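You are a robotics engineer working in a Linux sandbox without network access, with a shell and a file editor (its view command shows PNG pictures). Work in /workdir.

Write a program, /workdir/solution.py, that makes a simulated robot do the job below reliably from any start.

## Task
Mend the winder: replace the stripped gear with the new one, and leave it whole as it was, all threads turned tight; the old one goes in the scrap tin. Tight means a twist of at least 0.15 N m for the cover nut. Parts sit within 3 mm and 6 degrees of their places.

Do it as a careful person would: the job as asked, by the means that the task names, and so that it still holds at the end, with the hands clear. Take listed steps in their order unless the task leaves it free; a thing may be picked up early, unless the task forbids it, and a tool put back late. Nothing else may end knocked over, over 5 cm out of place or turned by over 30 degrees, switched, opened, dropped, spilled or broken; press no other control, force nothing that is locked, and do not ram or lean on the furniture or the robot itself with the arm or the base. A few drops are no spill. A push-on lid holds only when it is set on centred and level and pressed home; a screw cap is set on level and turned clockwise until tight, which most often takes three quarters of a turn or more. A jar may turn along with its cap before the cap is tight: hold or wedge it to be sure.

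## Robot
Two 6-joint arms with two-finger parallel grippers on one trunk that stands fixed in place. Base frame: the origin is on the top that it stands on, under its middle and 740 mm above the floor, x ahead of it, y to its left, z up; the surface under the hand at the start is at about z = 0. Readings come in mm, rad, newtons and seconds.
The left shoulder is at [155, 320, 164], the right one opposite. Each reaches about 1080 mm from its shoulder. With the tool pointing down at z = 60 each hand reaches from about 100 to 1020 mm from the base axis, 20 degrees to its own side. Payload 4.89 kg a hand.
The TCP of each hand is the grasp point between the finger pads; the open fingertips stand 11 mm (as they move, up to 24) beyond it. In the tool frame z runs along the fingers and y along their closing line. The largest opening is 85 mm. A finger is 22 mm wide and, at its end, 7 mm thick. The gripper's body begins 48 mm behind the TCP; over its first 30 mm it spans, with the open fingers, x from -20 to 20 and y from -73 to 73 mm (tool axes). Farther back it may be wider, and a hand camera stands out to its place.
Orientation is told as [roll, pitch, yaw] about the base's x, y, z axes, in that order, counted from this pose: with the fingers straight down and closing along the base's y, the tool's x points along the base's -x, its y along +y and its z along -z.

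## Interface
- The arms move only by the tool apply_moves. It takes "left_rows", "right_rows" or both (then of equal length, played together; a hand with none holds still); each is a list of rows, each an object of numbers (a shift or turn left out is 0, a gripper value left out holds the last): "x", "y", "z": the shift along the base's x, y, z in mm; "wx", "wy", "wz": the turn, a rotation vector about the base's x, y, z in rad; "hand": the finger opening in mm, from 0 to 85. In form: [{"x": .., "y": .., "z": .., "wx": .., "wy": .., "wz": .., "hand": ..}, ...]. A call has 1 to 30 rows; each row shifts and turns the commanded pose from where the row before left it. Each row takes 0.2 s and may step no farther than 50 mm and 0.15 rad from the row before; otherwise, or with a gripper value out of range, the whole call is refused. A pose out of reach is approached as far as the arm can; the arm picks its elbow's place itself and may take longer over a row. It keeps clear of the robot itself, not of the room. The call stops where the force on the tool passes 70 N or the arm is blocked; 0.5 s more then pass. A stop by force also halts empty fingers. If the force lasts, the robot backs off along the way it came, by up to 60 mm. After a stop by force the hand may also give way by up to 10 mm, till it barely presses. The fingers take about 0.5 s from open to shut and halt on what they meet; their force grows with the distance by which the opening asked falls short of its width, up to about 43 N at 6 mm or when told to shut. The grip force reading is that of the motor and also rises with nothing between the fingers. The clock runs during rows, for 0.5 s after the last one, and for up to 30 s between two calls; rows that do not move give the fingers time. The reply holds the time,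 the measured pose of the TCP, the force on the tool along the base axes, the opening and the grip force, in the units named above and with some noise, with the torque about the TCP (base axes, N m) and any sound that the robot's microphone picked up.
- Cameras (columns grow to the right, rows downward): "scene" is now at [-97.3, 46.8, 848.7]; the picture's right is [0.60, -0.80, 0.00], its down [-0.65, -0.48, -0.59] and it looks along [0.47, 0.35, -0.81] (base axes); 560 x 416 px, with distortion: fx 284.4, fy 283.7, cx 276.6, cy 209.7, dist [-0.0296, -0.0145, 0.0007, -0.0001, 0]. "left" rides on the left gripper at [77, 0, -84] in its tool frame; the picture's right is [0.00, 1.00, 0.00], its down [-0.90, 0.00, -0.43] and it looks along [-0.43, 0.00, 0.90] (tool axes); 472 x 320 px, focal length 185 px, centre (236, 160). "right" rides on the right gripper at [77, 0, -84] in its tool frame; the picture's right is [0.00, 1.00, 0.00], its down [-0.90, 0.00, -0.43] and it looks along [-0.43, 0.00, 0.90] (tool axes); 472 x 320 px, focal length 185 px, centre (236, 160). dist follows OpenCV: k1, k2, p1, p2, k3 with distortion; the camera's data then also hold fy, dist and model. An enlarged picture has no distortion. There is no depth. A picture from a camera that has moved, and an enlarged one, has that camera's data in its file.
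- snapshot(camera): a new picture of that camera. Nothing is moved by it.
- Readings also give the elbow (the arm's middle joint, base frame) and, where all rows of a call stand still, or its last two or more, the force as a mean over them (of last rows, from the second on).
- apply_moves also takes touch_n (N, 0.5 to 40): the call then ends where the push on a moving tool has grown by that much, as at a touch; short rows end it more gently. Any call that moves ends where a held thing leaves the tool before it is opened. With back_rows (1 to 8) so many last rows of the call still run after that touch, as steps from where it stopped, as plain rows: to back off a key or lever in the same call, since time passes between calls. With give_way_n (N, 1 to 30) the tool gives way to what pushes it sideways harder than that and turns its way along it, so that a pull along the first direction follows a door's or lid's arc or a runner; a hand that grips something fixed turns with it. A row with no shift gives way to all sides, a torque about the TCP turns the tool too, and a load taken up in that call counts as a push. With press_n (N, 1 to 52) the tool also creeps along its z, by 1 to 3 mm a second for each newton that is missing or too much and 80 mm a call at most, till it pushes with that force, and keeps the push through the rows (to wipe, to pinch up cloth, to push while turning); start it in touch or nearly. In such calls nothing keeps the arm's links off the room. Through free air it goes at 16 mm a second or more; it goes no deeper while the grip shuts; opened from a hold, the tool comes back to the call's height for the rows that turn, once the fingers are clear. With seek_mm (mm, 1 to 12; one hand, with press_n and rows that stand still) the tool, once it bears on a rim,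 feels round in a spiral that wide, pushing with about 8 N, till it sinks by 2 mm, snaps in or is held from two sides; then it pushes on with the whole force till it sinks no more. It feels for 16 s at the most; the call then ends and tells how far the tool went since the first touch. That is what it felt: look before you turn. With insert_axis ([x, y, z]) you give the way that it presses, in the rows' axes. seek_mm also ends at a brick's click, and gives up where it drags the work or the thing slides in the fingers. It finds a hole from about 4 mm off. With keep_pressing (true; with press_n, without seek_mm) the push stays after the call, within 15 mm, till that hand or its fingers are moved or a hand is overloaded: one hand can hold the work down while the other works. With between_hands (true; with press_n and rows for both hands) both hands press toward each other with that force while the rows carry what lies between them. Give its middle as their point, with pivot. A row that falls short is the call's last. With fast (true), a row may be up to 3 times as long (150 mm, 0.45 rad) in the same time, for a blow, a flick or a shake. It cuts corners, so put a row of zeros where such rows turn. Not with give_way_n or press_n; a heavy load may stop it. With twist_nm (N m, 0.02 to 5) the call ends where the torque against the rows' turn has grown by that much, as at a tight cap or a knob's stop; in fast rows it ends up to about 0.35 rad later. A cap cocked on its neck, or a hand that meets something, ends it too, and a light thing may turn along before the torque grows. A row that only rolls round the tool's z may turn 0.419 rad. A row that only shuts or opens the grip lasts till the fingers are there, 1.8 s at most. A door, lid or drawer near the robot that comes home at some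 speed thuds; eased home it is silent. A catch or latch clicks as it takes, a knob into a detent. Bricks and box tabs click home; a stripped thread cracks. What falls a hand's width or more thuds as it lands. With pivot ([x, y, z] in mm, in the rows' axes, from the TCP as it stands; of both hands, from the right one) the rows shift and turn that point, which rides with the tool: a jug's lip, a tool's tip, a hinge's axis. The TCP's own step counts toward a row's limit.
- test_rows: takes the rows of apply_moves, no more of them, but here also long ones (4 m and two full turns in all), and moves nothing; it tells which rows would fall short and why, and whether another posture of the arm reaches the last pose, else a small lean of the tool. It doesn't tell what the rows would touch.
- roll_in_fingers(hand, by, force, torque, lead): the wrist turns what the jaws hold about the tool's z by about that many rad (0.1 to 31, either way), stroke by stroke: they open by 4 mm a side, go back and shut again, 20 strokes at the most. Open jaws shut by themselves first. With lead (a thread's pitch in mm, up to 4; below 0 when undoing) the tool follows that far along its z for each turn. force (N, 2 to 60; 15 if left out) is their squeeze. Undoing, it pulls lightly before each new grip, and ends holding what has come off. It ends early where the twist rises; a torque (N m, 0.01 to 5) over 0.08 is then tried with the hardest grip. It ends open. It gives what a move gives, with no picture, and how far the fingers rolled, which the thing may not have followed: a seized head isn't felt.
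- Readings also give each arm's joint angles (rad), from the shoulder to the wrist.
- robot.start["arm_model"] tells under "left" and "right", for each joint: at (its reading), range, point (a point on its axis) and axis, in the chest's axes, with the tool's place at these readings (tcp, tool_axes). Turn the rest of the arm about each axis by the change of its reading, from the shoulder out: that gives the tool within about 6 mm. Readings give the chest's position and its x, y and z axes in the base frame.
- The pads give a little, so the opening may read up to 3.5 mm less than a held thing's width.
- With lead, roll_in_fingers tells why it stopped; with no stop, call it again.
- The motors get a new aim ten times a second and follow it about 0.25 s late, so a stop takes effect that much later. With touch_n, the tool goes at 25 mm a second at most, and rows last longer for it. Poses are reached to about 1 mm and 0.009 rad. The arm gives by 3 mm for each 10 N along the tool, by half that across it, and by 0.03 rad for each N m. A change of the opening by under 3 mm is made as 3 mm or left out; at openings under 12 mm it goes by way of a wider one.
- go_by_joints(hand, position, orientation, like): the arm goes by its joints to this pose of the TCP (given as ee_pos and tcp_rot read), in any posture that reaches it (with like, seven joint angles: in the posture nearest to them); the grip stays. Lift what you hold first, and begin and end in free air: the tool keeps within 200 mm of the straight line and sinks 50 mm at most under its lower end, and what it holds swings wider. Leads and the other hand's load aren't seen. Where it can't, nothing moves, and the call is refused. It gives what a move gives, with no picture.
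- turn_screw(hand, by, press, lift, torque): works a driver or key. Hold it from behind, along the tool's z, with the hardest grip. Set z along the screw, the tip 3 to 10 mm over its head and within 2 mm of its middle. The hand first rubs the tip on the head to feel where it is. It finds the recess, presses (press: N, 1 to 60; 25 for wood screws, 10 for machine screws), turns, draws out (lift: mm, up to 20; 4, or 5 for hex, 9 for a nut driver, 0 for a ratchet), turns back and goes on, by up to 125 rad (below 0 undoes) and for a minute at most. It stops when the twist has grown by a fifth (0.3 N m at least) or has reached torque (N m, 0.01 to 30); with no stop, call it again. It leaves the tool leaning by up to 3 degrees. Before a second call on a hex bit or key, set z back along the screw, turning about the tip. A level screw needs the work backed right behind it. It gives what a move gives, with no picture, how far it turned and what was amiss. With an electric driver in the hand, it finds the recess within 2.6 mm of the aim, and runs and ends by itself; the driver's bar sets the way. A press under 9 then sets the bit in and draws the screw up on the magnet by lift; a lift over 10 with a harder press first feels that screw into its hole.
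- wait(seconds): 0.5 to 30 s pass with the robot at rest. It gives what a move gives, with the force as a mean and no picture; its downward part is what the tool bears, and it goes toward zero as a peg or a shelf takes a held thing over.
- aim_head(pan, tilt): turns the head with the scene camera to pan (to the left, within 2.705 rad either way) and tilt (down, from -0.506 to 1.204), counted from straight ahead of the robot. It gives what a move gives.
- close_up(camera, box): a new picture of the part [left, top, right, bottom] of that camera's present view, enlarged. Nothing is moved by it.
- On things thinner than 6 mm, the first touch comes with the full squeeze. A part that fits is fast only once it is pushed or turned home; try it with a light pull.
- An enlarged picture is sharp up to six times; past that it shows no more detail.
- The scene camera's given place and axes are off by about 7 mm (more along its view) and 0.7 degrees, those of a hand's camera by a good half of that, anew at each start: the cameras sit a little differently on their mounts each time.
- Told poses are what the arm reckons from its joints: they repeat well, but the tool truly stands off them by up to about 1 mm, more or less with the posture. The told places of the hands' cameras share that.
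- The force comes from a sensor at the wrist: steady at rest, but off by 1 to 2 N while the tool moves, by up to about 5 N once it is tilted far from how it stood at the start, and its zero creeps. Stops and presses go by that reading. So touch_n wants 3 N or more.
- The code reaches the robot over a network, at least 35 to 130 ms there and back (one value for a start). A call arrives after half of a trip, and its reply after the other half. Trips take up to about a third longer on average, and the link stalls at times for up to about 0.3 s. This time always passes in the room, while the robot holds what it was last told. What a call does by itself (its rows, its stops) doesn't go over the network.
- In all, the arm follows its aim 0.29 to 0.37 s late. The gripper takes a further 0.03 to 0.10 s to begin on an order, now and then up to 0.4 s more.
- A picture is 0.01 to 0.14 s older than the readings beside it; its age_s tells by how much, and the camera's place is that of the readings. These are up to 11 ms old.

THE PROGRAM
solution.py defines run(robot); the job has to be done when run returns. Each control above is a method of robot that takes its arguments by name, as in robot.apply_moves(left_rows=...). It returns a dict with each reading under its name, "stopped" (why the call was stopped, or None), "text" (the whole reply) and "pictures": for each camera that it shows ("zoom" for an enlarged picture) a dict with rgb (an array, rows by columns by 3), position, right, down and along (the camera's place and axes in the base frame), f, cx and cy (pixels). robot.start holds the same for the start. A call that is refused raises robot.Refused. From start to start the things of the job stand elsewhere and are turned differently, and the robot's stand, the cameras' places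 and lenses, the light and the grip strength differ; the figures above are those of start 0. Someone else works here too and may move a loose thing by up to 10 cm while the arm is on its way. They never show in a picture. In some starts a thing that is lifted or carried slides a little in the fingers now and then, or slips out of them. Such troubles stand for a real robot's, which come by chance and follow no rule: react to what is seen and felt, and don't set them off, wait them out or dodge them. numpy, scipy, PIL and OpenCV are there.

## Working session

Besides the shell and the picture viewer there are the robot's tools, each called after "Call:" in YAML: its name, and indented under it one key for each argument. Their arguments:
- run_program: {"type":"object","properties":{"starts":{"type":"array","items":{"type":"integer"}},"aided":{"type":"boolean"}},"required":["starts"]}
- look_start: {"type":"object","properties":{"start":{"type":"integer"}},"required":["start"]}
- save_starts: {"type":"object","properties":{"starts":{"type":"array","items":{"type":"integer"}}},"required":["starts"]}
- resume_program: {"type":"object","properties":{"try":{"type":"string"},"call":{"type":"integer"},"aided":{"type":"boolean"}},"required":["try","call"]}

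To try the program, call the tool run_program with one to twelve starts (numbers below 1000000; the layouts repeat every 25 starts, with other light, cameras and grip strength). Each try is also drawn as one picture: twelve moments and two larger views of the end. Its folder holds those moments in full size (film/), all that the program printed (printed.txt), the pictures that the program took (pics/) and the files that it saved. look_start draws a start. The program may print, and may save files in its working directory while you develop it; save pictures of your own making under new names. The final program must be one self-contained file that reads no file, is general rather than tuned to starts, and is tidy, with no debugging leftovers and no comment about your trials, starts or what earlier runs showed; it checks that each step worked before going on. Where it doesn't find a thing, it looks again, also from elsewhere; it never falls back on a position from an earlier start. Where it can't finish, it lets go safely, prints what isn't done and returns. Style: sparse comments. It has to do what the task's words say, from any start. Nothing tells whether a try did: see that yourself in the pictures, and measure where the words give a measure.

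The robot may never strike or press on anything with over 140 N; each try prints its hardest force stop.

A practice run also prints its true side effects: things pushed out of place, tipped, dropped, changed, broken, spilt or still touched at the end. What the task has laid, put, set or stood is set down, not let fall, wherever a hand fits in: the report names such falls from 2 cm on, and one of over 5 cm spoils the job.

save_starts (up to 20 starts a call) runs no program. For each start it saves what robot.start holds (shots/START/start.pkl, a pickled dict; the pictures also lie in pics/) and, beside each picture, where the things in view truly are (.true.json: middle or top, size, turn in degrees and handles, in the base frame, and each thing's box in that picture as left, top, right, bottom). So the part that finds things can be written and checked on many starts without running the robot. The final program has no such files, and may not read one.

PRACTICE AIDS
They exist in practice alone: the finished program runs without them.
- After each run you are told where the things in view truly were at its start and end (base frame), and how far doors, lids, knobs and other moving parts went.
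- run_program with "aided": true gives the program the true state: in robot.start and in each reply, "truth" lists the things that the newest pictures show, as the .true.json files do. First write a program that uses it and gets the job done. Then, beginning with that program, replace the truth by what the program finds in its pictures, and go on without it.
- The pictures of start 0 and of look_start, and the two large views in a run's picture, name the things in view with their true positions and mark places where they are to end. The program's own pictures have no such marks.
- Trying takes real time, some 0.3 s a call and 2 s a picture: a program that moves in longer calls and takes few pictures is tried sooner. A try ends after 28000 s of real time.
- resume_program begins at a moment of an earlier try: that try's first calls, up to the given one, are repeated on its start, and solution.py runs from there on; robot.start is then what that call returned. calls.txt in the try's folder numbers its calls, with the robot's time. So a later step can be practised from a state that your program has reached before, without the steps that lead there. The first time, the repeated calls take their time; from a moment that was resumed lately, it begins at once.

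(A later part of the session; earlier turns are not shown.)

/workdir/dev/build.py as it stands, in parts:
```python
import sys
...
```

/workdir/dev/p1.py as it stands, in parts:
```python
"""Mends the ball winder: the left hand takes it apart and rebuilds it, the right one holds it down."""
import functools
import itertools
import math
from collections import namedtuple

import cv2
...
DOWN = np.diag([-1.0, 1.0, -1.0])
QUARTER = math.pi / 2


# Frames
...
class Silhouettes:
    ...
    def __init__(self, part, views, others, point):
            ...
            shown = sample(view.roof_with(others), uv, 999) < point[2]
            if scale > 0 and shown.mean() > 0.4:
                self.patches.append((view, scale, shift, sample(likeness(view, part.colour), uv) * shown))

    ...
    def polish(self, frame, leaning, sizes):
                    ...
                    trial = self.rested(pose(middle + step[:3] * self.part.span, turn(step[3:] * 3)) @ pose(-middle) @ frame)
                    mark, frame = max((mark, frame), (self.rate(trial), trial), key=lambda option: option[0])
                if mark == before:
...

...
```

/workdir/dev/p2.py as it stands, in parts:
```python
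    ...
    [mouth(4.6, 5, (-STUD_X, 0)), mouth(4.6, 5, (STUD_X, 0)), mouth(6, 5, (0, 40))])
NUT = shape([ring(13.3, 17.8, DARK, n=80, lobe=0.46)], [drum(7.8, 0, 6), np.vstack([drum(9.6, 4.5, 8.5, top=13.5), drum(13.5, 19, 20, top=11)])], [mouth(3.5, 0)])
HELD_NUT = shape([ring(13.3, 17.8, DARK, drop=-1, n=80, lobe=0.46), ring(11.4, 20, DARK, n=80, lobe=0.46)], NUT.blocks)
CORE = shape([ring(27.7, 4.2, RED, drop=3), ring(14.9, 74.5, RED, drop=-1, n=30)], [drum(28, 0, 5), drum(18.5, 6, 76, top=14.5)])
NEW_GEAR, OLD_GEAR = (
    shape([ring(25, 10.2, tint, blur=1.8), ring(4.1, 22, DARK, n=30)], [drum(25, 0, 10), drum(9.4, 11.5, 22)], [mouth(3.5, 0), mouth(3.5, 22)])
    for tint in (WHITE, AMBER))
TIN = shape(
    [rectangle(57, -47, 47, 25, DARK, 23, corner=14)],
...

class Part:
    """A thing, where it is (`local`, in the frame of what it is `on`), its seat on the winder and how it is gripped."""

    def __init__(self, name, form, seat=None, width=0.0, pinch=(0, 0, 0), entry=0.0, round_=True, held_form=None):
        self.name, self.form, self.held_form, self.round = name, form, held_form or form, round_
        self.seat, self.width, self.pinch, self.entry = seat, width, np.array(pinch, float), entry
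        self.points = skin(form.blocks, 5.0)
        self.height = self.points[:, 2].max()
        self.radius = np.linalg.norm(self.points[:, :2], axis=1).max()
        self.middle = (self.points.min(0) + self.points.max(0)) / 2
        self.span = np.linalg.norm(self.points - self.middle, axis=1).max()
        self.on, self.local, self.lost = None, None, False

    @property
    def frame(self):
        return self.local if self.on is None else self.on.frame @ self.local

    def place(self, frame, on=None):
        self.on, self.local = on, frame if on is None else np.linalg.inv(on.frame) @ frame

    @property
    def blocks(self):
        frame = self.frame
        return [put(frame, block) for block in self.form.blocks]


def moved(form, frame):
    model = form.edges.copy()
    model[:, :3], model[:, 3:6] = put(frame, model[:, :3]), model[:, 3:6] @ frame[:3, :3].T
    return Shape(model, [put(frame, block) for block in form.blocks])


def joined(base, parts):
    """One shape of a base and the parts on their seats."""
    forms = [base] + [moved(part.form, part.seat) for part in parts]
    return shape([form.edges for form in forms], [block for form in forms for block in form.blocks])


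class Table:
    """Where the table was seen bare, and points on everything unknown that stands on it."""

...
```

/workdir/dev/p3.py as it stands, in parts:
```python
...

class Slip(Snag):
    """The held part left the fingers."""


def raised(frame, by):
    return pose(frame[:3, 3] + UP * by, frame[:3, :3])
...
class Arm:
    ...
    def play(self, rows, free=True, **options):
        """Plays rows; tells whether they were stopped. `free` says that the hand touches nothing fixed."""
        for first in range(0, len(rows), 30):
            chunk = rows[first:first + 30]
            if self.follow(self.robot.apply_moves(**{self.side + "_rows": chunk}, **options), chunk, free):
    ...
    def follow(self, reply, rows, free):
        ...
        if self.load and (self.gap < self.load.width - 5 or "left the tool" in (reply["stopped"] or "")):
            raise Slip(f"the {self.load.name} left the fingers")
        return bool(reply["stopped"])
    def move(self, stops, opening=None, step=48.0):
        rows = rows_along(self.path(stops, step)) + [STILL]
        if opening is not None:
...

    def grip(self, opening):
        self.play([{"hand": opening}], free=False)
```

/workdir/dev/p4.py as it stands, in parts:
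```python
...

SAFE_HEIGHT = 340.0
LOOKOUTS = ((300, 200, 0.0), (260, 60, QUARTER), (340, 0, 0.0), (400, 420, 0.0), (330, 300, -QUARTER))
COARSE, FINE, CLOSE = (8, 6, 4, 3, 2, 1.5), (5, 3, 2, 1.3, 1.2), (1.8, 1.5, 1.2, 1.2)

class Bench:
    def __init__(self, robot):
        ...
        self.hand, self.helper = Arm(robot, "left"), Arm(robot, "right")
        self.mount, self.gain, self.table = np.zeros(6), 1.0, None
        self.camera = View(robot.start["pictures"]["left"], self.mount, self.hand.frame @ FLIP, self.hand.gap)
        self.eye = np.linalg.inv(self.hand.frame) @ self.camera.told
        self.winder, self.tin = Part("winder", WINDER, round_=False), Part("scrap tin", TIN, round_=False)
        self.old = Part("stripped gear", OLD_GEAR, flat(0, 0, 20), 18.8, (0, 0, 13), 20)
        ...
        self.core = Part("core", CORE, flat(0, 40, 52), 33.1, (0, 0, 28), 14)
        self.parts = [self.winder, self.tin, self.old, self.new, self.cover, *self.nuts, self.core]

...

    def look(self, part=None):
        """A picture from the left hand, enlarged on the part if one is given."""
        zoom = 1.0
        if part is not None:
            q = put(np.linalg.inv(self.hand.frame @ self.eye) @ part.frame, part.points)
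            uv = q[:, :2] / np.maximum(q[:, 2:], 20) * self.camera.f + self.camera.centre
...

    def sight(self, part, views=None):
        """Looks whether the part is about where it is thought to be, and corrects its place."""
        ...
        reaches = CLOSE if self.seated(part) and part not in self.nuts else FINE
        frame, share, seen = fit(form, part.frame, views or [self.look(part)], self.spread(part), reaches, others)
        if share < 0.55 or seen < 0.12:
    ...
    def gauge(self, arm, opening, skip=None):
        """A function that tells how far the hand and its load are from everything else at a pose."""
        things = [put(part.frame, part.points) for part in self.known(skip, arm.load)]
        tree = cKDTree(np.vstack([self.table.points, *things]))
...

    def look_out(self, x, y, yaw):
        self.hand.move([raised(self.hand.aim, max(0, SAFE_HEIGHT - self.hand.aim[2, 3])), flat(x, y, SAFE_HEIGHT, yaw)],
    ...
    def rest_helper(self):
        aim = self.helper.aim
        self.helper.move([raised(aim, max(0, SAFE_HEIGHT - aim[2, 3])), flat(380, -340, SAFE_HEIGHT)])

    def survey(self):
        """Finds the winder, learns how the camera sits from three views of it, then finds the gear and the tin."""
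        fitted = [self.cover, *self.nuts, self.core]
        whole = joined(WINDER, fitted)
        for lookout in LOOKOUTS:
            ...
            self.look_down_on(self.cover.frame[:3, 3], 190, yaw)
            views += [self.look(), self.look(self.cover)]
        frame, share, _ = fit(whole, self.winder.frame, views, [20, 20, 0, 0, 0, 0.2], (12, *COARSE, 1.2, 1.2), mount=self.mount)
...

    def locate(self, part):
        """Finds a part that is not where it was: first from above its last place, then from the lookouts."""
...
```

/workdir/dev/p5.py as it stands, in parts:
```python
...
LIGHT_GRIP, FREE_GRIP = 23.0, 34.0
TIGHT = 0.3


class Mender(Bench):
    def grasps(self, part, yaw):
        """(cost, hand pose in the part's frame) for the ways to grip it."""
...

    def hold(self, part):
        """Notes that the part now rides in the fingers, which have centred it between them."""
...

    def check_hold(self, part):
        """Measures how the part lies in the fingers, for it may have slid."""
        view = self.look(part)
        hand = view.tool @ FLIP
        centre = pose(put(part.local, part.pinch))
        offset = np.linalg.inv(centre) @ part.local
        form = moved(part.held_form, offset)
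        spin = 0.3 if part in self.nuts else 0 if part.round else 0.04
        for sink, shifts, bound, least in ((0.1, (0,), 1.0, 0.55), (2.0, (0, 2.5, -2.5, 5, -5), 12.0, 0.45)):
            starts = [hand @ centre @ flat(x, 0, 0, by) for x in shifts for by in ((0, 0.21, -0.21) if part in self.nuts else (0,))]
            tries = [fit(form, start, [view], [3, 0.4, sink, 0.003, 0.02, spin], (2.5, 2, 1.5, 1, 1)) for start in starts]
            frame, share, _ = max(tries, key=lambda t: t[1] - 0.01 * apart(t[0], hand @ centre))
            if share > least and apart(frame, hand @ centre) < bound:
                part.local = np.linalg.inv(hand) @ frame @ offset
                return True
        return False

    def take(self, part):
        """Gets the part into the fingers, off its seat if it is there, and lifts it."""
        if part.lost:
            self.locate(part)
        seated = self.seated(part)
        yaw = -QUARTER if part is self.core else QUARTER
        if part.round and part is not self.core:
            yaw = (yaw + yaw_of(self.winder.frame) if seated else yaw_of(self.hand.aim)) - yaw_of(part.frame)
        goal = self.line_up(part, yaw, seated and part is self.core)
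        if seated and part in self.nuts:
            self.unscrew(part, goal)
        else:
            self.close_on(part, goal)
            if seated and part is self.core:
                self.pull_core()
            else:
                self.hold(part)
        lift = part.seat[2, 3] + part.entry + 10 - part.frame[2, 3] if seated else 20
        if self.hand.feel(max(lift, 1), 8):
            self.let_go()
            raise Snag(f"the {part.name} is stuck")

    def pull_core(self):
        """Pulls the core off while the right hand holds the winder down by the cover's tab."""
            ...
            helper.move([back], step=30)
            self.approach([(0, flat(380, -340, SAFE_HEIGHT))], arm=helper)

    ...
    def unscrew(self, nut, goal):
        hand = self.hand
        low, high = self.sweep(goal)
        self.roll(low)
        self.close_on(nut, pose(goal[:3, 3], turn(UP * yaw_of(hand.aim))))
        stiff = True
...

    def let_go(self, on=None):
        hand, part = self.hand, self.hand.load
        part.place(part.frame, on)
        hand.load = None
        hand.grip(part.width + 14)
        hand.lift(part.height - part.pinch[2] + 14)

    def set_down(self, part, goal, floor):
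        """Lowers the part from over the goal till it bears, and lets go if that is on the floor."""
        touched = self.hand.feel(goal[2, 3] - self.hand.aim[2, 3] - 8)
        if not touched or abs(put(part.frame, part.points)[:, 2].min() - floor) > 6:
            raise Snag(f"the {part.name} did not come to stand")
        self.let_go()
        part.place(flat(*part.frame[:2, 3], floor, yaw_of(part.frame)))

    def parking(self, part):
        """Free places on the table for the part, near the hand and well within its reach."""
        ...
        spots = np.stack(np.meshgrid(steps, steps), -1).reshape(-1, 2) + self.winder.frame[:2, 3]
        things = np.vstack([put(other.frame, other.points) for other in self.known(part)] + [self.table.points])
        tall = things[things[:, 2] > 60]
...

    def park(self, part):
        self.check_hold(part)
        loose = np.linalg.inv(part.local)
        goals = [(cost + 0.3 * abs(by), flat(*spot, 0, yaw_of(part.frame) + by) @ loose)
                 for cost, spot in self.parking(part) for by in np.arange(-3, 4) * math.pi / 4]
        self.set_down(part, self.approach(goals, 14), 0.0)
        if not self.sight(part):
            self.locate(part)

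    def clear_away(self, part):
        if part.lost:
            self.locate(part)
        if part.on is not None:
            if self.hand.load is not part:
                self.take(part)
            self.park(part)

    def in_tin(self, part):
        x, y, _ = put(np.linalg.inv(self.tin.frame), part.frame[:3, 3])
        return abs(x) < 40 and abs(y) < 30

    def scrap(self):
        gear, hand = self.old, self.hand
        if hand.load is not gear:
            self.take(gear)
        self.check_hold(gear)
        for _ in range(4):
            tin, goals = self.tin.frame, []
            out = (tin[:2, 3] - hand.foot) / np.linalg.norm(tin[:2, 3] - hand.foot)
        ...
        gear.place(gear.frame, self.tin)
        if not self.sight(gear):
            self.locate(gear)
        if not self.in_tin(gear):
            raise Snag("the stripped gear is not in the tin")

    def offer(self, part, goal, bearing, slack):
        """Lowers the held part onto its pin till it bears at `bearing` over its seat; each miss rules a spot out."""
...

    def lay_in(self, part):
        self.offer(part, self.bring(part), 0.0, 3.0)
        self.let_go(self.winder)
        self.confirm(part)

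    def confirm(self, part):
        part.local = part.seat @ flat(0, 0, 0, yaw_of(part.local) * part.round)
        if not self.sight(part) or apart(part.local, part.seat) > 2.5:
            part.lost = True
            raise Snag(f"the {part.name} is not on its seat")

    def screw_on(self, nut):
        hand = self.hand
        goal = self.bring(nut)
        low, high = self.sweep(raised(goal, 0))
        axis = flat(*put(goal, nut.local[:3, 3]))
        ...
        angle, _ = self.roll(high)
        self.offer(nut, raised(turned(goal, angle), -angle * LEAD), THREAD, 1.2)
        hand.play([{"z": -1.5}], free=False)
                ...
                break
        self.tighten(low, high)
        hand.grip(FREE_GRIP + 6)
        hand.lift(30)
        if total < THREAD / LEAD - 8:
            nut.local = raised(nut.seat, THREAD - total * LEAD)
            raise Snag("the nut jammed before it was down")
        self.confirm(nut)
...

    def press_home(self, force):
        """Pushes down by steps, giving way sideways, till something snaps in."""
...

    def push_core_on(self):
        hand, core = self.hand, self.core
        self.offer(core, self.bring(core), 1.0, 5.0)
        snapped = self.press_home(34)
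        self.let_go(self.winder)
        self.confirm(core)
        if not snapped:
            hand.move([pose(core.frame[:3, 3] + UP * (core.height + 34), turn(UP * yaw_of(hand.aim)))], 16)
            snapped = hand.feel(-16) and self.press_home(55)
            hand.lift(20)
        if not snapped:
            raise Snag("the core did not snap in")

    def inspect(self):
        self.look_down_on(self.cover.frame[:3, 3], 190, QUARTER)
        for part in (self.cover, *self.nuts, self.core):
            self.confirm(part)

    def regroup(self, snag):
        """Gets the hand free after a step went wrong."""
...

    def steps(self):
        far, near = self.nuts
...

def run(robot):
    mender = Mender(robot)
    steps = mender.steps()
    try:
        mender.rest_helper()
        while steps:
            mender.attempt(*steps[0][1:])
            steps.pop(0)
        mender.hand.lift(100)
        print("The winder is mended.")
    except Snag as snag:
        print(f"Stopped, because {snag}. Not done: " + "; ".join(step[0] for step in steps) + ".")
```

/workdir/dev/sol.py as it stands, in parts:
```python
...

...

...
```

```bash
cd /workdir/runs; awk '/> offer new gear/{f=1} f{print} /SNAG|< offer/{if(f)exit}' 016_start32/log.txt | grep touch_n | cut -c1-170 | head -14; echo; awk '/> offer cover/{f=1} f{print} /SNAG|< offer/{if(f)exit}' 016_start44/log.txt | grep touch_n | cut -c1-170 | head -8; grep -B3 "> offer new gear" 016_start32/log.txt | cut -c1-200 | head -4
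```

```text
 295.0 c210       mv l 8 {'touch_n': 4.0} p [260.0, 251.0, 73.5] [0.005, 0.0, 1.567] F [0.0, 0.0, 0.0] Mz 0.0 g 20.0  row 4 (left hand): the force on the tool changed by 
 299.1 c213       mv l 7 {'touch_n': 4.0} p [259.6, 250.4, 73.9] [0.0, -0.007, 1.567] F [-0.7, 0.1, -0.7] Mz 0.0 g 20.0  row 3 (left hand): the force on the tool changed 
 302.3 c216       mv l 7 {'touch_n': 4.0} p [260.4, 250.3, 75.5] [0.0, -0.006, 1.567] F [-0.3, 0.1, -1.1] Mz 0.01 g 20.0  row 3 (left hand): the force on the tool changed
 305.6 c219       mv l 7 {'touch_n': 4.0} p [260.1, 251.6, 75.0] [0.002, -0.005, 1.559] F [-1.2, -1.2, 0.1] Mz 0.0 g 20.0  row 3 (left hand): the force on the tool change
 308.9 c222       mv l 7 {'touch_n': 4.0} p [260.2, 250.1, 74.3] [0.009, -0.001, 1.567] F [-1.9, 2.3, 0.4] Mz 0.0 g 20.0  row 3 (left hand): the force on the tool changed
 312.2 c225       mv l 7 {'touch_n': 4.0} p [259.7, 251.2, 74.3] [-0.005, -0.001, 1.567] F [-0.6, 0.2, -0.7] Mz -0.02 g 20.0  row 3 (left hand): the force on the tool cha
 315.4 c228       mv l 7 {'touch_n': 4.0} p [259.9, 249.8, 74.8] [-0.003, -0.003, 1.567] F [-1.1, 1.1, -0.4] Mz 0.0 g 20.0  row 3 (left hand): the force on the tool chang
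 318.7 c231       mv l 7 {'touch_n': 4.0} p [260.4, 251.7, 75.0] [0.011, 0.0, 1.559] F [-0.7, -1.0, 0.5] Mz -0.01 g 20.0  row 3 (left hand): the force on the tool changed
 321.9 c234       mv l 7 {'touch_n': 4.0} p [259.5, 252.6, 75.9] [0.002, -0.007, 1.567] F [-0.4, -0.7, 0.1] Mz 0.0 g 20.0  row 3 (left hand): the force on the tool change
 325.2 c237       mv l 8 {'touch_n': 4.0} p [259.7, 249.5, 76.0] [-0.005, -0.002, 1.567] F [0.0, 0.4, -0.3] Mz -0.01 g 20.0  row 3 (left hand): the force on the tool chan
 328.5 c240       mv l 8 {'touch_n': 4.0} p [261.1, 250.4, 75.4] [0.01, -0.002, 1.567] F [-1.9, -0.3, 0.7] Mz 0.01 g 20.0  row 3 (left hand): the force on the tool change
 331.8 c243       mv l 7 {'touch_n': 4.0} p [259.2, 250.9, 73.7] [0.0, -0.005, 1.567] F [0.0, 0.0, -0.7] Mz 0.0 g 20.0  row 3 (left hand): the force on the tool changed b
 335.1 c246       mv l 7 {'touch_n': 4.0} p [260.0, 249.7, 74.8] [0.002, -0.007, 1.567] F [-1.8, 2.3, 0.2] Mz 0.01 g 20.0  row 3 (left hand): the force on the tool change
 338.3 c249       mv l 7 {'touch_n': 4.0} p [260.9, 251.0, 75.2] [0.004, -0.003, 1.559] F [-0.6, 0.0, -0.2] Mz 0.0 g 20.0  row 3 (left hand): the force on the tool change

 327.5 c228       mv l 9 {'touch_n': 4.0} p [310.9, 193.3, 84.3] [-0.004, 0.0, 1.567] F [-1.6, -0.3, -1.9] Mz 0.01 g 12.0  row 7 (left hand): the force on the tool change
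 330.6 c231       mv l 5 {'touch_n': 4.0} p [311.3, 193.4, 84.4] [0.002, 0.0, 1.569] F [-1.8, -0.1, -1.4] Mz 0.01 g 12.0  row 3 (left hand): the force on the tool changed
 333.8 c234       mv l 5 {'touch_n': 4.0} p [311.1, 193.8, 83.8] [0.002, 0.0, 1.569] F [-3.9, -2.4, -2.6] Mz 0.02 g 12.0  row 3 (left hand): the force on the tool changed
 337.0 c237       mv l 5 {'touch_n': 4.0} p [311.3, 193.9, 86.1] [0.003, -0.005, 1.569] F [-3.5, -0.9, -1.8] Mz 0.0 g 12.0  row 2 (left hand): the force on the tool chang
 340.0 c240       mv l 5 {'touch_n': 4.0} p [311.3, 192.7, 87.7] [0.002, -0.004, 1.573] F [-5.8, 1.0, 1.0] Mz -0.01 g 12.0  row 2 (left hand): the force on the tool chang
 343.1 c243       mv l 6 {'touch_n': 4.0} p [313.3, 192.8, 89.1] [-0.014, 0.003, 1.564] F [-0.8, 0.0, -0.5] Mz 0.03 g 12.0  row 3 (left hand): the force on the tool chang
 346.3 c246       mv l 6 {'touch_n': 4.0} p [311.5, 195.1, 88.4] [-0.009, -0.003, 1.564] F [-0.2, -0.3, 0.0] Mz 0.01 g 12.0  row 3 (left hand): the force on the tool chan
 349.4 c249       mv l 6 {'touch_n': 4.0} p [311.2, 192.5, 88.6] [-0.002, 0.002, 1.573] F [-0.5, 0.5, -1.6] Mz 0.0 g 12.0  row 3 (left hand): the force on the tool change
 292.1 c208     view 44
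 292.1 c208     < check_hold new gear True at [260.2 250.5  50.2] y-45 t0 ERR [-0.8  0.6 -0.8] true y231 t0 [(0.56, 0.78)] d [0.06 0.17 0.  ] [-0.  0.  0.]
 292.1 c208   < bring new gear  at [260.2 250.5  50.2] y-45 t0 ERR [-0.8  0.6 -0.8] true y231 t0  
 292.1 c208   > offer new gear
```

```bash
cd /workdir && cp -r dev dev_bak_018 && python3 - <<'EOF'
import re
def sub(path, old, new, count=1):
    s=open(path).read()
    assert s.count(old)>=1, (path, old[:60])
    open(path,'w').write(s.replace(old,new,count))
sub('dev/p1.py','shown.mean() > 0.4','shown[36:-36, 36:-36].mean() > 0.5')
s=open('dev/p2.py').read()
a=s.index('class Part:'); b=s.index('def moved(')
s=s[:a]+'''class Part:
    """A thing and where it is: `local` is its frame within that of what it is `on` (None for the table).

    Fingers take it from above at `pinch`, where it is `width` thick, or across at `waist`, where it is `girth` thick.
    It slides onto its `seat` from `entry` above it, and it can rest at the tilts in `rests`."""

    round, colour, rests, girth = False, (), (0.0,), None
    held_form = standing_form = None

    def __init__(self, name, form, seat=None):
        self.name, self.form, self.seat = name, form, seat
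        self.points = skin(form.blocks, 5.0)
        self.height = self.points[:, 2].max()
        self.radius = np.linalg.norm(self.points[:, :2], axis=1).max()
        self.middle = (self.points.min(0) + self.points.max(0)) / 2
        self.span = np.linalg.norm(self.points - self.middle, axis=1).max()
        self.on, self.local, self.lost = None, None, False

    @property
    def frame(self):
        return self.local if self.on is None else self.on.frame @ self.local

    @property
    def blocks(self):
        frame = self.frame
        return [put(frame, block) for block in self.form.blocks]

    @property
    def cloud(self):
        return put(self.frame, self.points)

    @property
    def awry(self):
        return self.on is None and (tilt_of(self.local) > 0.01 or self.local[2, 3] > 0.5)

    def place(self, frame, on=None):
        self.on, self.local = on, frame if on is None else np.linalg.inv(on.frame) @ frame

    def resting(self, tilt):
        return pose(-UP * put(tipped(tilt), self.points)[:, 2].min()) @ tipped(tilt)


class Gear(Part):
    round, entry, rests = True, 20.0, (0.0, QUARTER, 2.43)
    pinch, width, waist, girth = UP * 13, 18.8, UP * 7, 50.0


class OldGear(Gear):
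    colour = [((2.5, 0.1, -2.0), (6.0, 0.5, -0.55))]


class NewGear(Gear):
    colour = [((4.3, -0.13, -0.125), (6.0, 0.05, 0.05))]


class Cover(Part):
    entry, pinch, width = 23.0, np.array([0.0, -7.0, 9.0]), 12.0
    colour = [((4.7, -0.06, -0.225), (6.0, 0.055, -0.1))]


class Nut(Part):
    round, entry, rests = True, 9.0, (0.0, 0.87, QUARTER, math.pi)
    pinch, width, waist, girth = UP * 4.5, 26.2, UP * 13, 26.2
    colour = [((2.6, -0.2, -0.27), (3.85, 0.25, 0.2)), ((2.6, -0.2, -0.12), (4.6, 0.2, 0.2))]
    held_form, standing_form = HELD_NUT, STANDING_NUT


class Core(Part):
    round, entry, rests = True, 14.0, (0.0, 1.76)
    pinch, width, waist, girth = UP * 28, 33.1, UP * 40, 33.0
    colour = [((2.0, 0.5, -0.6), (6.0, 3.0, 0.4))]


'''+s[b:]
a=s.index('NUT = shape('); b=s.index('CORE = shape(')
s=s[:a]+'''NUT = shape(
    [ring(13.3, 17.8, DARK, n=80, lobe=0.46)],
    [drum(7.8, 0, 6), np.vstack([drum(9.6, 4.5, 8.5, top=13.5), drum(13.5, 19, 20, top=11)])], [mouth(3.5, 0)])
HELD_NUT, STANDING_NUT = (
    shape([ring(13.3, 17.8, DARK, drop=-1, n=80, lobe=0.46), ring(11.4, 20, tint, n=80, lobe=0.46)], NUT.blocks)
    for tint in (DARK, LIGHT))
'''+s[b:]
open('dev/p2.py','w').write(s)
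sub('dev/p3.py','''def raised(frame, by):''','''class Missing(Snag):
    """A part was looked for everywhere in vain."""


def raised(frame, by):''')
sub('dev/p3.py','rows = rows_along(self.path(stops, step)) + [STILL]','rows = rows_along(self.path(stops, min(step, 28.0) if self.load else step)) + [STILL]')
sub('dev/p3.py','''    def grip(self, opening):''','''    def push(self, force, steps, step):
        """Pushes down by steps, giving way sideways, up to this force; tells whether something snapped in."""
        for _ in range(steps):
            fx, fy, fz = self.read("force")
            if fz > force or "snap" in self.reply["text"]:
                break
            self.play([{"x": 0.12 * fx, "y": 0.12 * fy, "z": -step}, STILL], free=False)
        snapped = "snap" in self.reply["text"]
        self.relax()
        return snapped

    def grip(self, opening):''')

s=open('dev/p4.py').read()
a=s.index('        self.winder, self.tin = Part('); b=s.index('        self.parts = [')
s=s[:a]+'''        self.winder, self.tin = Part("winder", WINDER), Part("scrap tin", TIN)
        self.old, self.new = OldGear("stripped gear", OLD_GEAR, flat(0, 0, 20)), NewGear("new gear", NEW_GEAR, flat(0, 0, 20))
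        self.cover, self.core = Cover("cover", COVER, flat(0, 0, 43)), Core("core", CORE, flat(0, 40, 52))
        self.nuts = [Nut("nut", NUT, flat(x, 0, 48)) for x in (STUD_X, -STUD_X)]
'''+s[b:]
s=s.replace('''    def look(self, part=None):
        """A picture from the left hand, enlarged on the part if one is given."""
        zoom = 1.0
        if part is not None:
            q = put(np.linalg.inv(self.hand.frame @ self.eye) @ part.frame, part.points)''','''    def look(self, points=None):
        """A picture from the left hand, enlarged on the points if some are given."""
        zoom = 1.0
        if points is not None:
            q = put(np.linalg.inv(self.hand.frame @ self.eye), points)''')
s=s.replace('views or [self.look(part)]','views or [self.look(part.cloud)]').replace('self.look(self.cover)','self.look(self.cover.cloud)')
s=s.replace('things = [put(part.frame, part.points) for part in self.known(skip, arm.load)]','things = [part.cloud for part in self.known(skip, arm.load)]')
s=s.replace('''    def sight(self, part, views=None):''','''    def in_tin(self, part):
        x, y, z = put(np.linalg.inv(self.tin.frame) @ part.frame, part.middle)
        return abs(x) < 45 and abs(y) < 35 and z < 20 + part.height / 2

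    def sight(self, part, views=None):''')
s=s.replace('''    def look_out(self, x, y, yaw):''','''    def look_around(self, point, height, points=None):
        """Slanting pictures of a point from up to three sides."""
        views = []
        for bearing in (2.1, 0.0, -2.1)[::1 if self.hand.wrist > 0 else -1]:
            goals = [(2 * abs(by) + more / 60 + 0.2 * abs(twist),
                      flat(*point[:2], height + more, bearing + by)
                      @ flat(-0.55 * (height + more + 84 - point[2]), 0, 0, twist) @ flat(77, 0))
                     for by in (0, -0.5, 0.5, -1, 1) for more in (0, 80) for twist in (0, -0.6, 0.6, -1.2, 1.2)]
            with contextlib.suppress(Snag):
                self.approach(goals, opening=85)
                views.append(self.look(points))
        return views

    def look_out(self, x, y, yaw):''')
a=s.index('    def locate(self, part):')
s=s[:a]+'''    def scan(self, part):
        """Looks for the part standing on the table: from above its last place, then from the lookouts."""
        if part.local is not None:
            last = part.frame[:3, 3] * (1, 1, 0)
            for height, yaw, radius in ((170, yaw_of(self.hand.aim), 130), (240, QUARTER, 220), (240, -QUARTER, 220)):
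                self.look_down_on(last, height + (part is self.winder) * 50, yaw)
                views = [self.look()]
                if self.find(part, views, last, radius):
                    self.sight(part, views)
                    return True
            if part.colour:
                return False
        return any(self.find(part, [self.look_out(*lookout)], lookout, 380) for lookout in LOOKOUTS)

    def hunt(self, part):
        """Looks for the part lying any way up, around its last place."""
        last, wrong = put((self.winder if part.local is None else part).frame, part.middle), []
        wrong += [put(twin.frame, twin.middle) for twin in self.known(part) if twin.form is part.form]
        for centre in last * (1, 1, 0) + np.array([(0, 0, 0), (0, -200, 0), (-170, 0, 0), (0, 200, 0), (170, 0, 0), (0, 0, 0)]):
            views, likely = self.look_around(centre, 200), []
            if len(views) < 2:
                continue
            self.sight(self.winder, views)
            others = self.setting(part)[1]
            for point in blobs(part, views, others, centre):
                mark, frame = Silhouettes(part, views, others, point).best(2)
                point = put(frame, part.middle)
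                if mark > 0.3 and all(np.linalg.norm(point - other) > 18 for other in wrong):
                    likely.append((mark, point))
            for _, point in sorted(likely, key=lambda option: -option[0])[:2]:
                if self.examine(part, point):
                    return True
                wrong.append(point)
            if not centre.any() or np.allclose(centre[:2], last[:2]):
                wrong = wrong[:sum(twin.form is part.form for twin in self.known(part))]
        return False

    def examine(self, part, point):
        """Looks closely whether the part lies at this point, and how."""
        views = self.look_around(point, point[2] + 130, point + brick(*[(-1.3 * part.span, 1.3 * part.span)] * 3))
        others = self.setting(part)[1]
        outlines = Silhouettes(part, views, others, point)
        mark, frame = outlines.best()
        starts, lean = [frame] * (tilt_of(frame) < 0.6), 0.2
        if part in self.nuts and tilt_of(frame) < 2:
            level = outlines.rested(flat(*put(frame, part.middle)) @ pose(-part.middle))
            starts, lean = [level @ flat(0, 0, 0, by) for by in (0, 0.21, 0.42)], 0.0
        spread = [5, 5, 5 * outlines.propped, lean, lean, 0.3]
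        reaches = (4, 3, 2, 2, 1.5, 1.2) if part.round else (*COARSE, 1.5, 1.2)
        fits = [fit(part.standing_form or part.form, start, views, spread, reaches, others) for start in starts if views]
        fitted, share, _ = max(fits, key=lambda option: option[1], default=(None, 0, 0))
        if share > 0.45 and mark > 0.3:
            self.note(part, fitted)
        elif mark > (0.6 if part is self.new else 0.45):
            self.note(part, frame)
        else:
            return False
        return True

    def note(self, part, frame):
        """Takes a part that was found as on its seat, standing in the tin or on the table, or else lying awry."""
        yaw = yaw_of(part.frame if part.round and part.local is not None else frame)
        *off, up = (np.linalg.inv(self.winder.frame) @ frame - part.seat)[:3, 3]
        part.place(frame)
        part.lost = False
        if tilt_of(frame) > 0.12:
            return
        if np.linalg.norm(off) < 2.5 and -4 < up < part.entry and (part.round or abs(wrapped(yaw - yaw_of(self.winder.frame))) < 0.1):
            part.on = self.winder
            part.local = raised(part.seat, up * (up > 2.5)) @ flat(0, 0, 0, (yaw - yaw_of(self.winder.frame)) * part.round)
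        elif frame[2, 3] < 8 and self.in_tin(part):
            part.place(flat(*frame[:2, 3], 4, yaw), self.tin)
        elif frame[2, 3] < 8:
            part.place(flat(*frame[:2, 3], 0, yaw))

    def locate(self, part):
        """Finds a part that is not where it was."""
        if part.on is self.winder:
            self.locate(self.winder)
            found = not part.lost and self.sight(part)
        else:
            found = not part.lost and self.scan(part)
        if not found and not (part.colour and self.hunt(part)):
            raise Missing(f"the {part.name} was not found")
'''
s=s.replace('''        last, wrong = put((self.winder if part.local is None else part).frame, part.middle), []
        wrong += [put(twin.frame, twin.middle) for twin in self.known(part) if twin.form is part.form]
        for centre in last * (1, 1, 0) + np.array([(0, 0, 0), (0, -200, 0), (-170, 0, 0), (0, 200, 0), (170, 0, 0), (0, 0, 0)]):
            views, likely = self.look_around(centre, 200), []
''','''        last = put((self.winder if part.local is None else part).frame, part.middle) * (1, 1, 0)
        twins = [put(twin.frame, twin.middle) for twin in self.known(part) if twin.form is part.form]
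        for shift in ((0, 0), (0, -200), (-170, 0), (0, 200), (170, 0), (40, 40)):
            centre = last + (*shift, 0)
            views, likely = self.look_around(centre, 200), []
''').replace('''for other in wrong):''','''for other in twins):''').replace('''            for _, point in sorted(likely, key=lambda option: -option[0])[:2]:
                if self.examine(part, point):
                    return True
                wrong.append(point)
            if not centre.any() or np.allclose(centre[:2], last[:2]):
                wrong = wrong[:sum(twin.form is part.form for twin in self.known(part))]
''','''            if any(self.examine(part, point) for _, point in sorted(likely, key=lambda option: -option[0])[:2]):
                return True
''')
open('dev/p4.py','w').write(s)
sub('dev/p1.py','import functools','import contextlib\nimport functools')
EOF
```

```text
(no output)
```

```bash
cd /workdir && python3 - <<'EOF'
def sub(path, old, new, count=1):
    s=open(path).read()
    assert s.count(old)>=1, (path, old[:60])
    open(path,'w').write(s.replace(old,new,count))
def block(path, a, b, new):
    s=open(path).read(); i=s.index(a); j=s.index(b,i+1) if b else len(s)
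    open(path,'w').write(s[:i]+new+s[j:])
P='dev/p5.py'
sub('dev/p3.py','''            raise Slip(f"the {self.load.name} left the fingers")''','''            part, self.load = self.load, None
            part.place(part.frame)
            part.lost = True
            raise Snag(f"the {part.name} left the fingers")''')
block('dev/p3.py','class Slip(Snag):','class Missing','')
block(P,'    def grasps(','    def hold(','''    def grasps(self, part):
        """(cost, hand pose) for the ways to grip the part from above."""
        frame, seated = part.frame, self.seated(part)
        yaw = -QUARTER if part is self.core else QUARTER
        if part.round and part is not self.core:
            yaw = (yaw + yaw_of(self.winder.frame) if seated else yaw_of(self.hand.aim)) - yaw_of(frame)
        turns = np.arange(-5, 7) * math.pi / 6 if part.round else (0.0, math.pi)
        for by in (0.0,) if seated and part is self.core else turns:
            for pitch in (0.0,) if seated else (0.0, 0.15, -0.15, 0.3, -0.3, 0.45, -0.45):
                tips = frame @ flat(*part.pinch + UP * 7 * abs(math.sin(pitch)), yaw + by) @ tipped(pitch)
                yield (3.0 if part is self.core else 0.3) * abs(by), tips @ flat(-4 * np.sign(pitch), 0, fingertip(part.width))

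    def stand(self, part, local, gap):
        """Cost and hand pose for setting a part that is held like this down at the origin, as upright as can be."""
        options = []
        for rest in part.rests:
            at = part.resting(rest) @ np.linalg.inv(local)
            low = put(at, hand_points(round(gap)))[:, 2].min()
            cost = 8 * rest + 2.5 * tilt_of(at) ** 2 + 0.3 * max(0, 5 - low)
            options.append((cost + 50 * (tilt_of(at) > 1.1 or low < 1.5), at))
        return min(options, key=first)

    def cross_grasps(self, part):
        """(cost, hand pose, part's frame) for the ways to grip a fallen part across its axis and turn it upward."""
        frame, tilt = part.frame, tilt_of(part.frame)
        bearings = [math.atan2(frame[1, 2], frame[0, 2])]
        if math.sin(tilt) < 0.25:
            tilt, bearings = round(tilt / math.pi) * math.pi, np.arange(8) * math.pi / 4
        lying = tipped(tilt) @ pose(-part.waist)
        floor = put(lying, part.points)[:, 2].min()
        for lean, half in itertools.product(np.linspace(-1.05, 1.05, 15), (0, math.pi)):
            options = []
            for depth, side in itertools.product((8, 4, 1), (0, -4, 4, -8, 8)):
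                at = tipped(lean) @ flat(0, 0, 0, half) @ flat(side, 0, fingertip(part.girth) - depth)
                low = put(at, hand_points(round(part.girth)))[:, 2].min() - floor
                cost = self.stand(part, np.linalg.inv(at) @ lying, part.girth)[0] + 3 / depth + (side / 5) ** 2
                options.append((cost + 0.3 * max(0, 5 - low) + 50 * (low < 1.5), at))
            cost, at = min(options, key=first)
            for bearing in bearings if cost < 50 else ():
                around = flat(*put(frame, part.waist), bearing)
                yield cost, around @ at, around @ lying

    def pick_up(self, part):
        """Gets hold of a part that lies awry, and lifts it."""
        ways, rise = [], part.cloud[:, 2].max() - put(part.frame, part.pinch)[2] + 30
        if tilt_of(part.frame) < 0.6 or not part.girth:
            ways.append((part.width, [(*grasp, part.frame) for grasp in self.grasps(part)]))
        if part.girth:
            ways.append((part.girth, list(self.cross_grasps(part))))
        for (width, options), spare in itertools.product(ways, (20, 10)):
            goals = [(cost + self.dice.random() / 2, goal) for cost, goal, _ in options]
            with contextlib.suppress(Snag):
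                goal = self.approach(goals, rise, width + spare, part)
                break
        else:
            raise Snag(f"the fingers cannot get at the {part.name}")
        part.place(next(frame for _, other, frame in options if other is goal))
        self.close_on(part, goal, width)
        self.hold(part)
        self.lift_off(part, 30)

    def recover(self, part):
        """Finds the part if it is lost, and stands it on the table if it lies awry."""
        for _ in range(6):
            if part.lost:
                self.locate(part)
            if not part.awry:
                return
            self.pick_up(part)
            self.park(part)
        raise Snag(f"the {part.name} does not stay upright")

    def line_up(self, part):
        """Brings the open fingers over the part and watches that it is really there; returns the grip's pose."""
        rise = part.height - part.pinch[2] + 12
        for _ in range(4):
            self.recover(part)
            frame = part.frame
            goal = self.approach(self.grasps(part), rise, part.width + 20, part)
            for _ in range(2):
                if not self.sight(part):
                    self.locate(part)
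                    break
                shift = apart(part.frame, frame)
                goal = (pose((part.frame - frame)[:3, 3]) if part.round else part.frame @ np.linalg.inv(frame)) @ goal
                frame = part.frame
                if shift > 8:
                    break
                self.hand.settle(raised(goal, rise))
                self.hand.play([STILL])
            else:
                if shift < 1:
                    return goal
        part.lost = True
        raise Snag(f"the {part.name} did not stay put")

    def close_on(self, part, goal, width):
        hand = self.hand
        hand.settle(raised(goal, hand.aim[2, 3] - goal[2, 3]))
        if hand.feel(goal[2, 3] - hand.aim[2, 3], 5):
            if hand.frame[2, 3] > goal[2, 3] + 4:
                part.lost = True
                raise Snag(f"the fingers met something over the {part.name}")
            goal = raised(goal, hand.frame[2, 3] - goal[2, 3] + 3)
        hand.settle(goal)
        hand.grip(0)
        if abs(hand.gap - width) > 3:
            part.lost = True
            raise Snag(f"the fingers did not get the {part.name}")

''')
block(P,'    def check_hold(','    def pull_core(','''    def check_hold(self, part):
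        """Measures how the part lies in the fingers, for it may have slid."""
        view = self.look(part.cloud)
        hand = view.tool @ FLIP
        centre = pose(put(part.local, part.pinch))
        offset = np.linalg.inv(centre) @ part.local
        form = moved(part.held_form or part.form, offset)
        spin = 0.3 if part in self.nuts else 0 if part.round else 0.04
        slides = list(itertools.product((0, 2.5, -2.5, 5, -5), (0, -4, -8, -12) if part is self.core else (0,)))
        for sink, shifts, bound, least in ((0.1, [(0, 0)], 1.0, 0.55), (2.0, slides, 16.0, 0.45)):
            starts = [hand @ centre @ flat(x, 0, z, by) for x, z in shifts for by in (0, 0.21, -0.21)[:3 if part in self.nuts else 1]]
            tries = [fit(form, start, [view], [3, 0.4, sink, 0.003, 0.02, spin], (2.5, 2, 1.5, 1, 1)) for start in starts]
            frame, share, _ = max(tries, key=lambda t: t[1] - 0.01 * apart(t[0], hand @ centre))
            if share > least and apart(frame, hand @ centre) < bound:
                part.local = np.linalg.inv(hand) @ frame @ offset
                return True
        return False

    def take(self, part):
        """Gets the part into the fingers, off its seat if it is there, and lifts it."""
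        goal, seated = self.line_up(part), self.seated(part)
        if seated and part in self.nuts:
            self.unscrew(part, goal)
        else:
            self.close_on(part, goal, part.width)
            if seated and part is self.core:
                self.pull_core()
            else:
                self.hold(part)
        self.lift_off(part, max(1.0, part.seat[2, 3] + part.entry + 10 - part.frame[2, 3]) if seated else 20)

    def lift_off(self, part, by):
        if self.hand.feel(by, 8):
            self.let_go()
            part.lost = True
            raise Snag(f"the {part.name} is stuck")

    def fetch(self, part):
        """Takes the part with a fresh and level grip."""
        if self.hand.load:
            self.park(part)
            part.lost = True
        self.take(part)
        if tilt_of(part.local) > 0.1:
            self.park(part)
            self.take(part)

''')
sub(P,"self.close_on(nut, pose(goal[:3, 3], turn(UP * yaw_of(hand.aim))))","self.close_on(nut, pose(goal[:3, 3], turn(UP * yaw_of(hand.aim))), nut.width)")
sub(P,"self.approach([(0, flat(380, -340, SAFE_HEIGHT))], arm=helper)","self.approach([(0, HELPER_REST)], arm=helper)")
block(P,'    def let_go(','    def parking(','''    def let_go(self, on=None):
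        hand, part = self.hand, self.hand.load
        part.place(part.frame, on)
        hand.load = None
        hand.grip(hand.gap + 14)
        hand.lift(part.cloud[:, 2].max() + 38 - hand.frame[2, 3])

    def set_down(self, part, goal, floor):
        """Lowers the part from over the goal till it bears, and lets go if that is on the floor."""
        touched = self.hand.feel(goal[2, 3] - self.hand.aim[2, 3] - 10)
        if not touched or part.cloud[:, 2].min() > floor + 12:
            raise Snag(f"the {part.name} did not come to stand")
        self.let_go()
        part.place(flat(*part.frame[:2, 3], floor, yaw_of(part.frame)))

''')
sub(P,"things = np.vstack([put(other.frame, other.points) for other in self.known(part)] + [self.table.points])","things = np.vstack([other.cloud for other in self.known(part)] + [self.table.points])")
block(P,'    def park(','        for _ in range(4):\n            tin, goals','''    def park(self, part):
        """Sets the held part down on a free place; it counts as lost till it is seen to stand there."""
        crosswise = tilt_of(part.local) > 0.6
        if not crosswise:
            self.check_hold(part)
        at = self.stand(part, part.local, self.hand.gap)[1]
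        goals = [(cost + 0.3 * abs(by), flat(*spot, 0, yaw_of(self.hand.aim) - yaw_of(at) + by) @ at)
                 for cost, spot in self.parking(part) for by in np.arange(-3, 4 + crosswise) * math.pi / 4]
        self.set_down(part, self.approach(goals, 16), 0.0)
        part.lost = crosswise or not self.sight(part)

    def clear_away(self, part):
        while part.on is not None or part.lost or part.awry:
            if self.hand.load:
                self.park(part)
            self.recover(part)
            if part.on is not None:
                self.take(part)

    def scrap(self):
        gear, hand = self.old, self.hand
        if gear.lost:
            self.locate(gear)
        if not hand.load and self.in_tin(gear):
            return
        self.fetch(gear)
        self.check_hold(gear)
''')
sub(P,'''        if not self.sight(gear):
            self.locate(gear)
        if not self.in_tin(gear):
            raise Snag("the stripped gear is not in the tin")''','''        gear.lost = not self.sight(gear)
        if gear.lost or not self.in_tin(gear):
            raise Snag("the stripped gear is not seen in the tin")''')
block(P,'    def offer(','        for _ in range(4):\n            turns','''    def sink(self, part, level):
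        """Lowers the held part, easing it past the tip of a pin; tells whether it bears with the hand under `level`."""
        hand = self.hand
        for _ in range(4):
            if not hand.feel(min(level - 7 - hand.frame[2, 3], -3), free=False):
                raise Snag(f"the {part.name} met nothing at its place")
            height = hand.frame[2, 3]
            if height < level:
                return True
            hand.push(6, 6, 1.0)
            if hand.frame[2, 3] > height - 1.5:
                break
        return hand.frame[2, 3] < level

    def offer(self, part, goal, slack):
        """Lowers the held part onto its pin till it bears within `slack` of the goal; each miss rules a spot out."""
        hand, height = self.hand, part.entry + 4
        steps = np.arange(-4, 4.1, 0.25)
        across = np.stack(np.meshgrid(steps, steps, 0.0), -1)[:, :, 0]
        spots, chance = put(goal, across), (1 + (across[..., 0] / 1.6) ** 2 + (across[..., 1] / 1.1) ** 2) ** -3
        for tries in range(10):
            spot = spots.reshape(-1, 3)[np.argmax(cv2.GaussianBlur(chance, (0, 0), 2))]
            hand.move([pose(spot + UP * height, goal[:3, :3])])
            if self.sink(part, goal[2, 3] + slack + 0.25 * tries):
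                return
            chance *= 1 - 0.9 * np.exp(-np.sum((spots - hand.frame[:3, 3])[..., :2] ** 2, -1) / 0.6)
            height = hand.frame[2, 3] - goal[2, 3] + 3
            hand.play([{"z": 2.0}], free=False)
        raise Snag(f"the {part.name} did not go onto its place")

    def bring(self, part):
        """Holds the part over its seat and measures both; returns the hand's pose that would seat it."""
        winder = self.winder
        self.fetch(part)
''')
block(P,'    def lay_in(','    def screw_on(','''    def lay_in(self, part):
        if part.lost:
            self.locate(part)
        if part.on is not self.winder or apart(part.local, part.seat) > 2.5:
            self.offer(part, self.bring(part), 3.0)
            self.let_go(self.winder)
        self.confirm(part)

    def confirm(self, part):
        part.on, part.local, part.lost = self.winder, part.seat @ flat(0, 0, 0, yaw_of(part.local) * part.round), False
        if not self.sight(part) or apart(part.local, part.seat) > 2.5:
            part.lost = True
            raise Snag(f"the {part.name} is not on its seat")

''')
sub(P,"self.sweep(raised(goal, 0))","self.sweep(goal)")
sub(P,"-angle * LEAD), THREAD, 1.2)","-angle * LEAD), THREAD + 1.2)")
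sub(P,'''        self.tighten(low, high)
        hand.grip(FREE_GRIP + 6)
        hand.lift(30)
        if total < THREAD / LEAD - 8:
            nut.local = raised(nut.seat, THREAD - total * LEAD)
            raise''','''        nut.local[2, 3] = nut.seat[2, 3] + max(0.0, THREAD - total * LEAD)
        self.tighten(low, high)
        hand.grip(FREE_GRIP + 6)
        hand.lift(30)
        if total < THREAD / LEAD - 8:
            raise''')
block(P,'    def press_home(','    def inspect(','''    def push_core_on(self):
        """Pushes the core home by its sides or, if that is not enough, by its top."""
        hand, core = self.hand, self.core
        self.offer(core, self.bring(core), 6.0)
        snapped = hand.push(34, 9, 2.5)
        self.let_go(self.winder)
        if not snapped:
            hand.move([pose(core.frame[:3, 3] + UP * (core.height + 36), turn(UP * yaw_of(hand.aim)))], 16)
            snapped = hand.feel(-24) and hand.push(52, 10, 2.5)
            hand.lift(20)
            hand.grip(core.width + 14)
        self.confirm(core)
        if not snapped:
            raise Snag("the core did not snap in")

''')
block(P,'    def regroup(','    def steps(','''    def regroup(self):
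        """Gets the hands free after a step went wrong."""
        hand = self.hand
        hand.relax()
        if not hand.load:
            hand.grip(min(85.0, max(hand.gap + 10, 40.0)))
        hand.feel(min(80.0, max(1.0, SAFE_HEIGHT - hand.aim[2, 3])), 10)
        if apart(self.helper.frame, HELPER_REST) > 20:
            self.rest_helper()

    def attempt(self, step, *args):
        for tries in range(TRIES):
            try:
                if tries:
                    self.regroup()
                return step(*args)
            except (Snag, self.robot.Refused) as snag:
                print(f"Setback: {snag}.")
                if tries == TRIES - 1 or isinstance(snag, Missing):
                    raise

    def withdraw(self):
        """Sets down whatever is still held, on a free place or else right below, and takes the hand away."""
        hand = self.hand
        with contextlib.suppress(Snag, self.robot.Refused):
            self.regroup()
            if hand.load:
                self.park(hand.load)
        with contextlib.suppress(Snag, self.robot.Refused):
            if hand.load and hand.feel(-hand.aim[2, 3]):
                self.let_go()
            hand.lift(60)

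''')
block(P,'def run(robot):',None,'''def run(robot):
    mender = Mender(robot)
    steps = mender.steps()
    try:
        while steps:
            mender.attempt(*steps[0][1:])
            steps.pop(0)
        print("The winder is mended.")
    except (Snag, robot.Refused) as snag:
        print(f"Stopped, because {snag}. Not done: " + "; ".join(step[0] for step in steps) + ".")
    mender.withdraw()
''')
sub(P,'TIGHT = 0.3\n','TIGHT = 0.3\nTRIES = 8\n')
Q='dev/p4.py'
sub(Q,'SAFE_HEIGHT = 340.0\n','SAFE_HEIGHT = 340.0\nHELPER_REST = flat(380, -340, SAFE_HEIGHT)\n')
sub(Q,"flat(380, -340, SAFE_HEIGHT)])","HELPER_REST])")
sub(Q,"        fitted = [self.cover, *self.nuts, self.core]\n","        self.rest_helper()\n        fitted = [self.cover, *self.nuts, self.core]\n")
sub(Q,"self.mount, self.gain, self.table = np.zeros(6), 1.0, None","self.mount, self.gain, self.table, self.dice = np.zeros(6), 1.0, None, np.random.default_rng(0)")
sub('dev/p1.py','QUARTER = math.pi / 2\n','QUARTER = math.pi / 2\nfirst = operator.itemgetter(0)\n')
sub('dev/p1.py','import math\n','import math\nimport operator\n')
sub('dev/p3.py','''        for first in range(0, len(rows), 30):
            chunk = rows[first:first + 30]''','''        for start in range(0, len(rows), 30):
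            chunk = rows[start:start + 30]''')
for f in ('p1','p4','p5'):
    s=open(f'dev/{f}.py').read()
    s=s.replace('key=lambda option: option[0]','key=first').replace('key=lambda option: -option[0]','key=first, reverse=True')
    open(f'dev/{f}.py','w').write(s)
EOF
python3 dev/build.py; python3 -m pyflakes solution.py 2>&1 | head; cat runs/016_start46/printed.txt | tail -5
```

```text
1537 lines
python3.13: No module named pyflakes
Setback: the new gear was not found.
Setback: the new gear was not found.
Setback: the new gear was not found.
Stopped, because the new gear was not found. Not done: fit the new gear; put the cover on; tighten the first nut; tighten the second nut; push the core on; check the winder.
t 416.3 real 1517 tests 36 views 84
```

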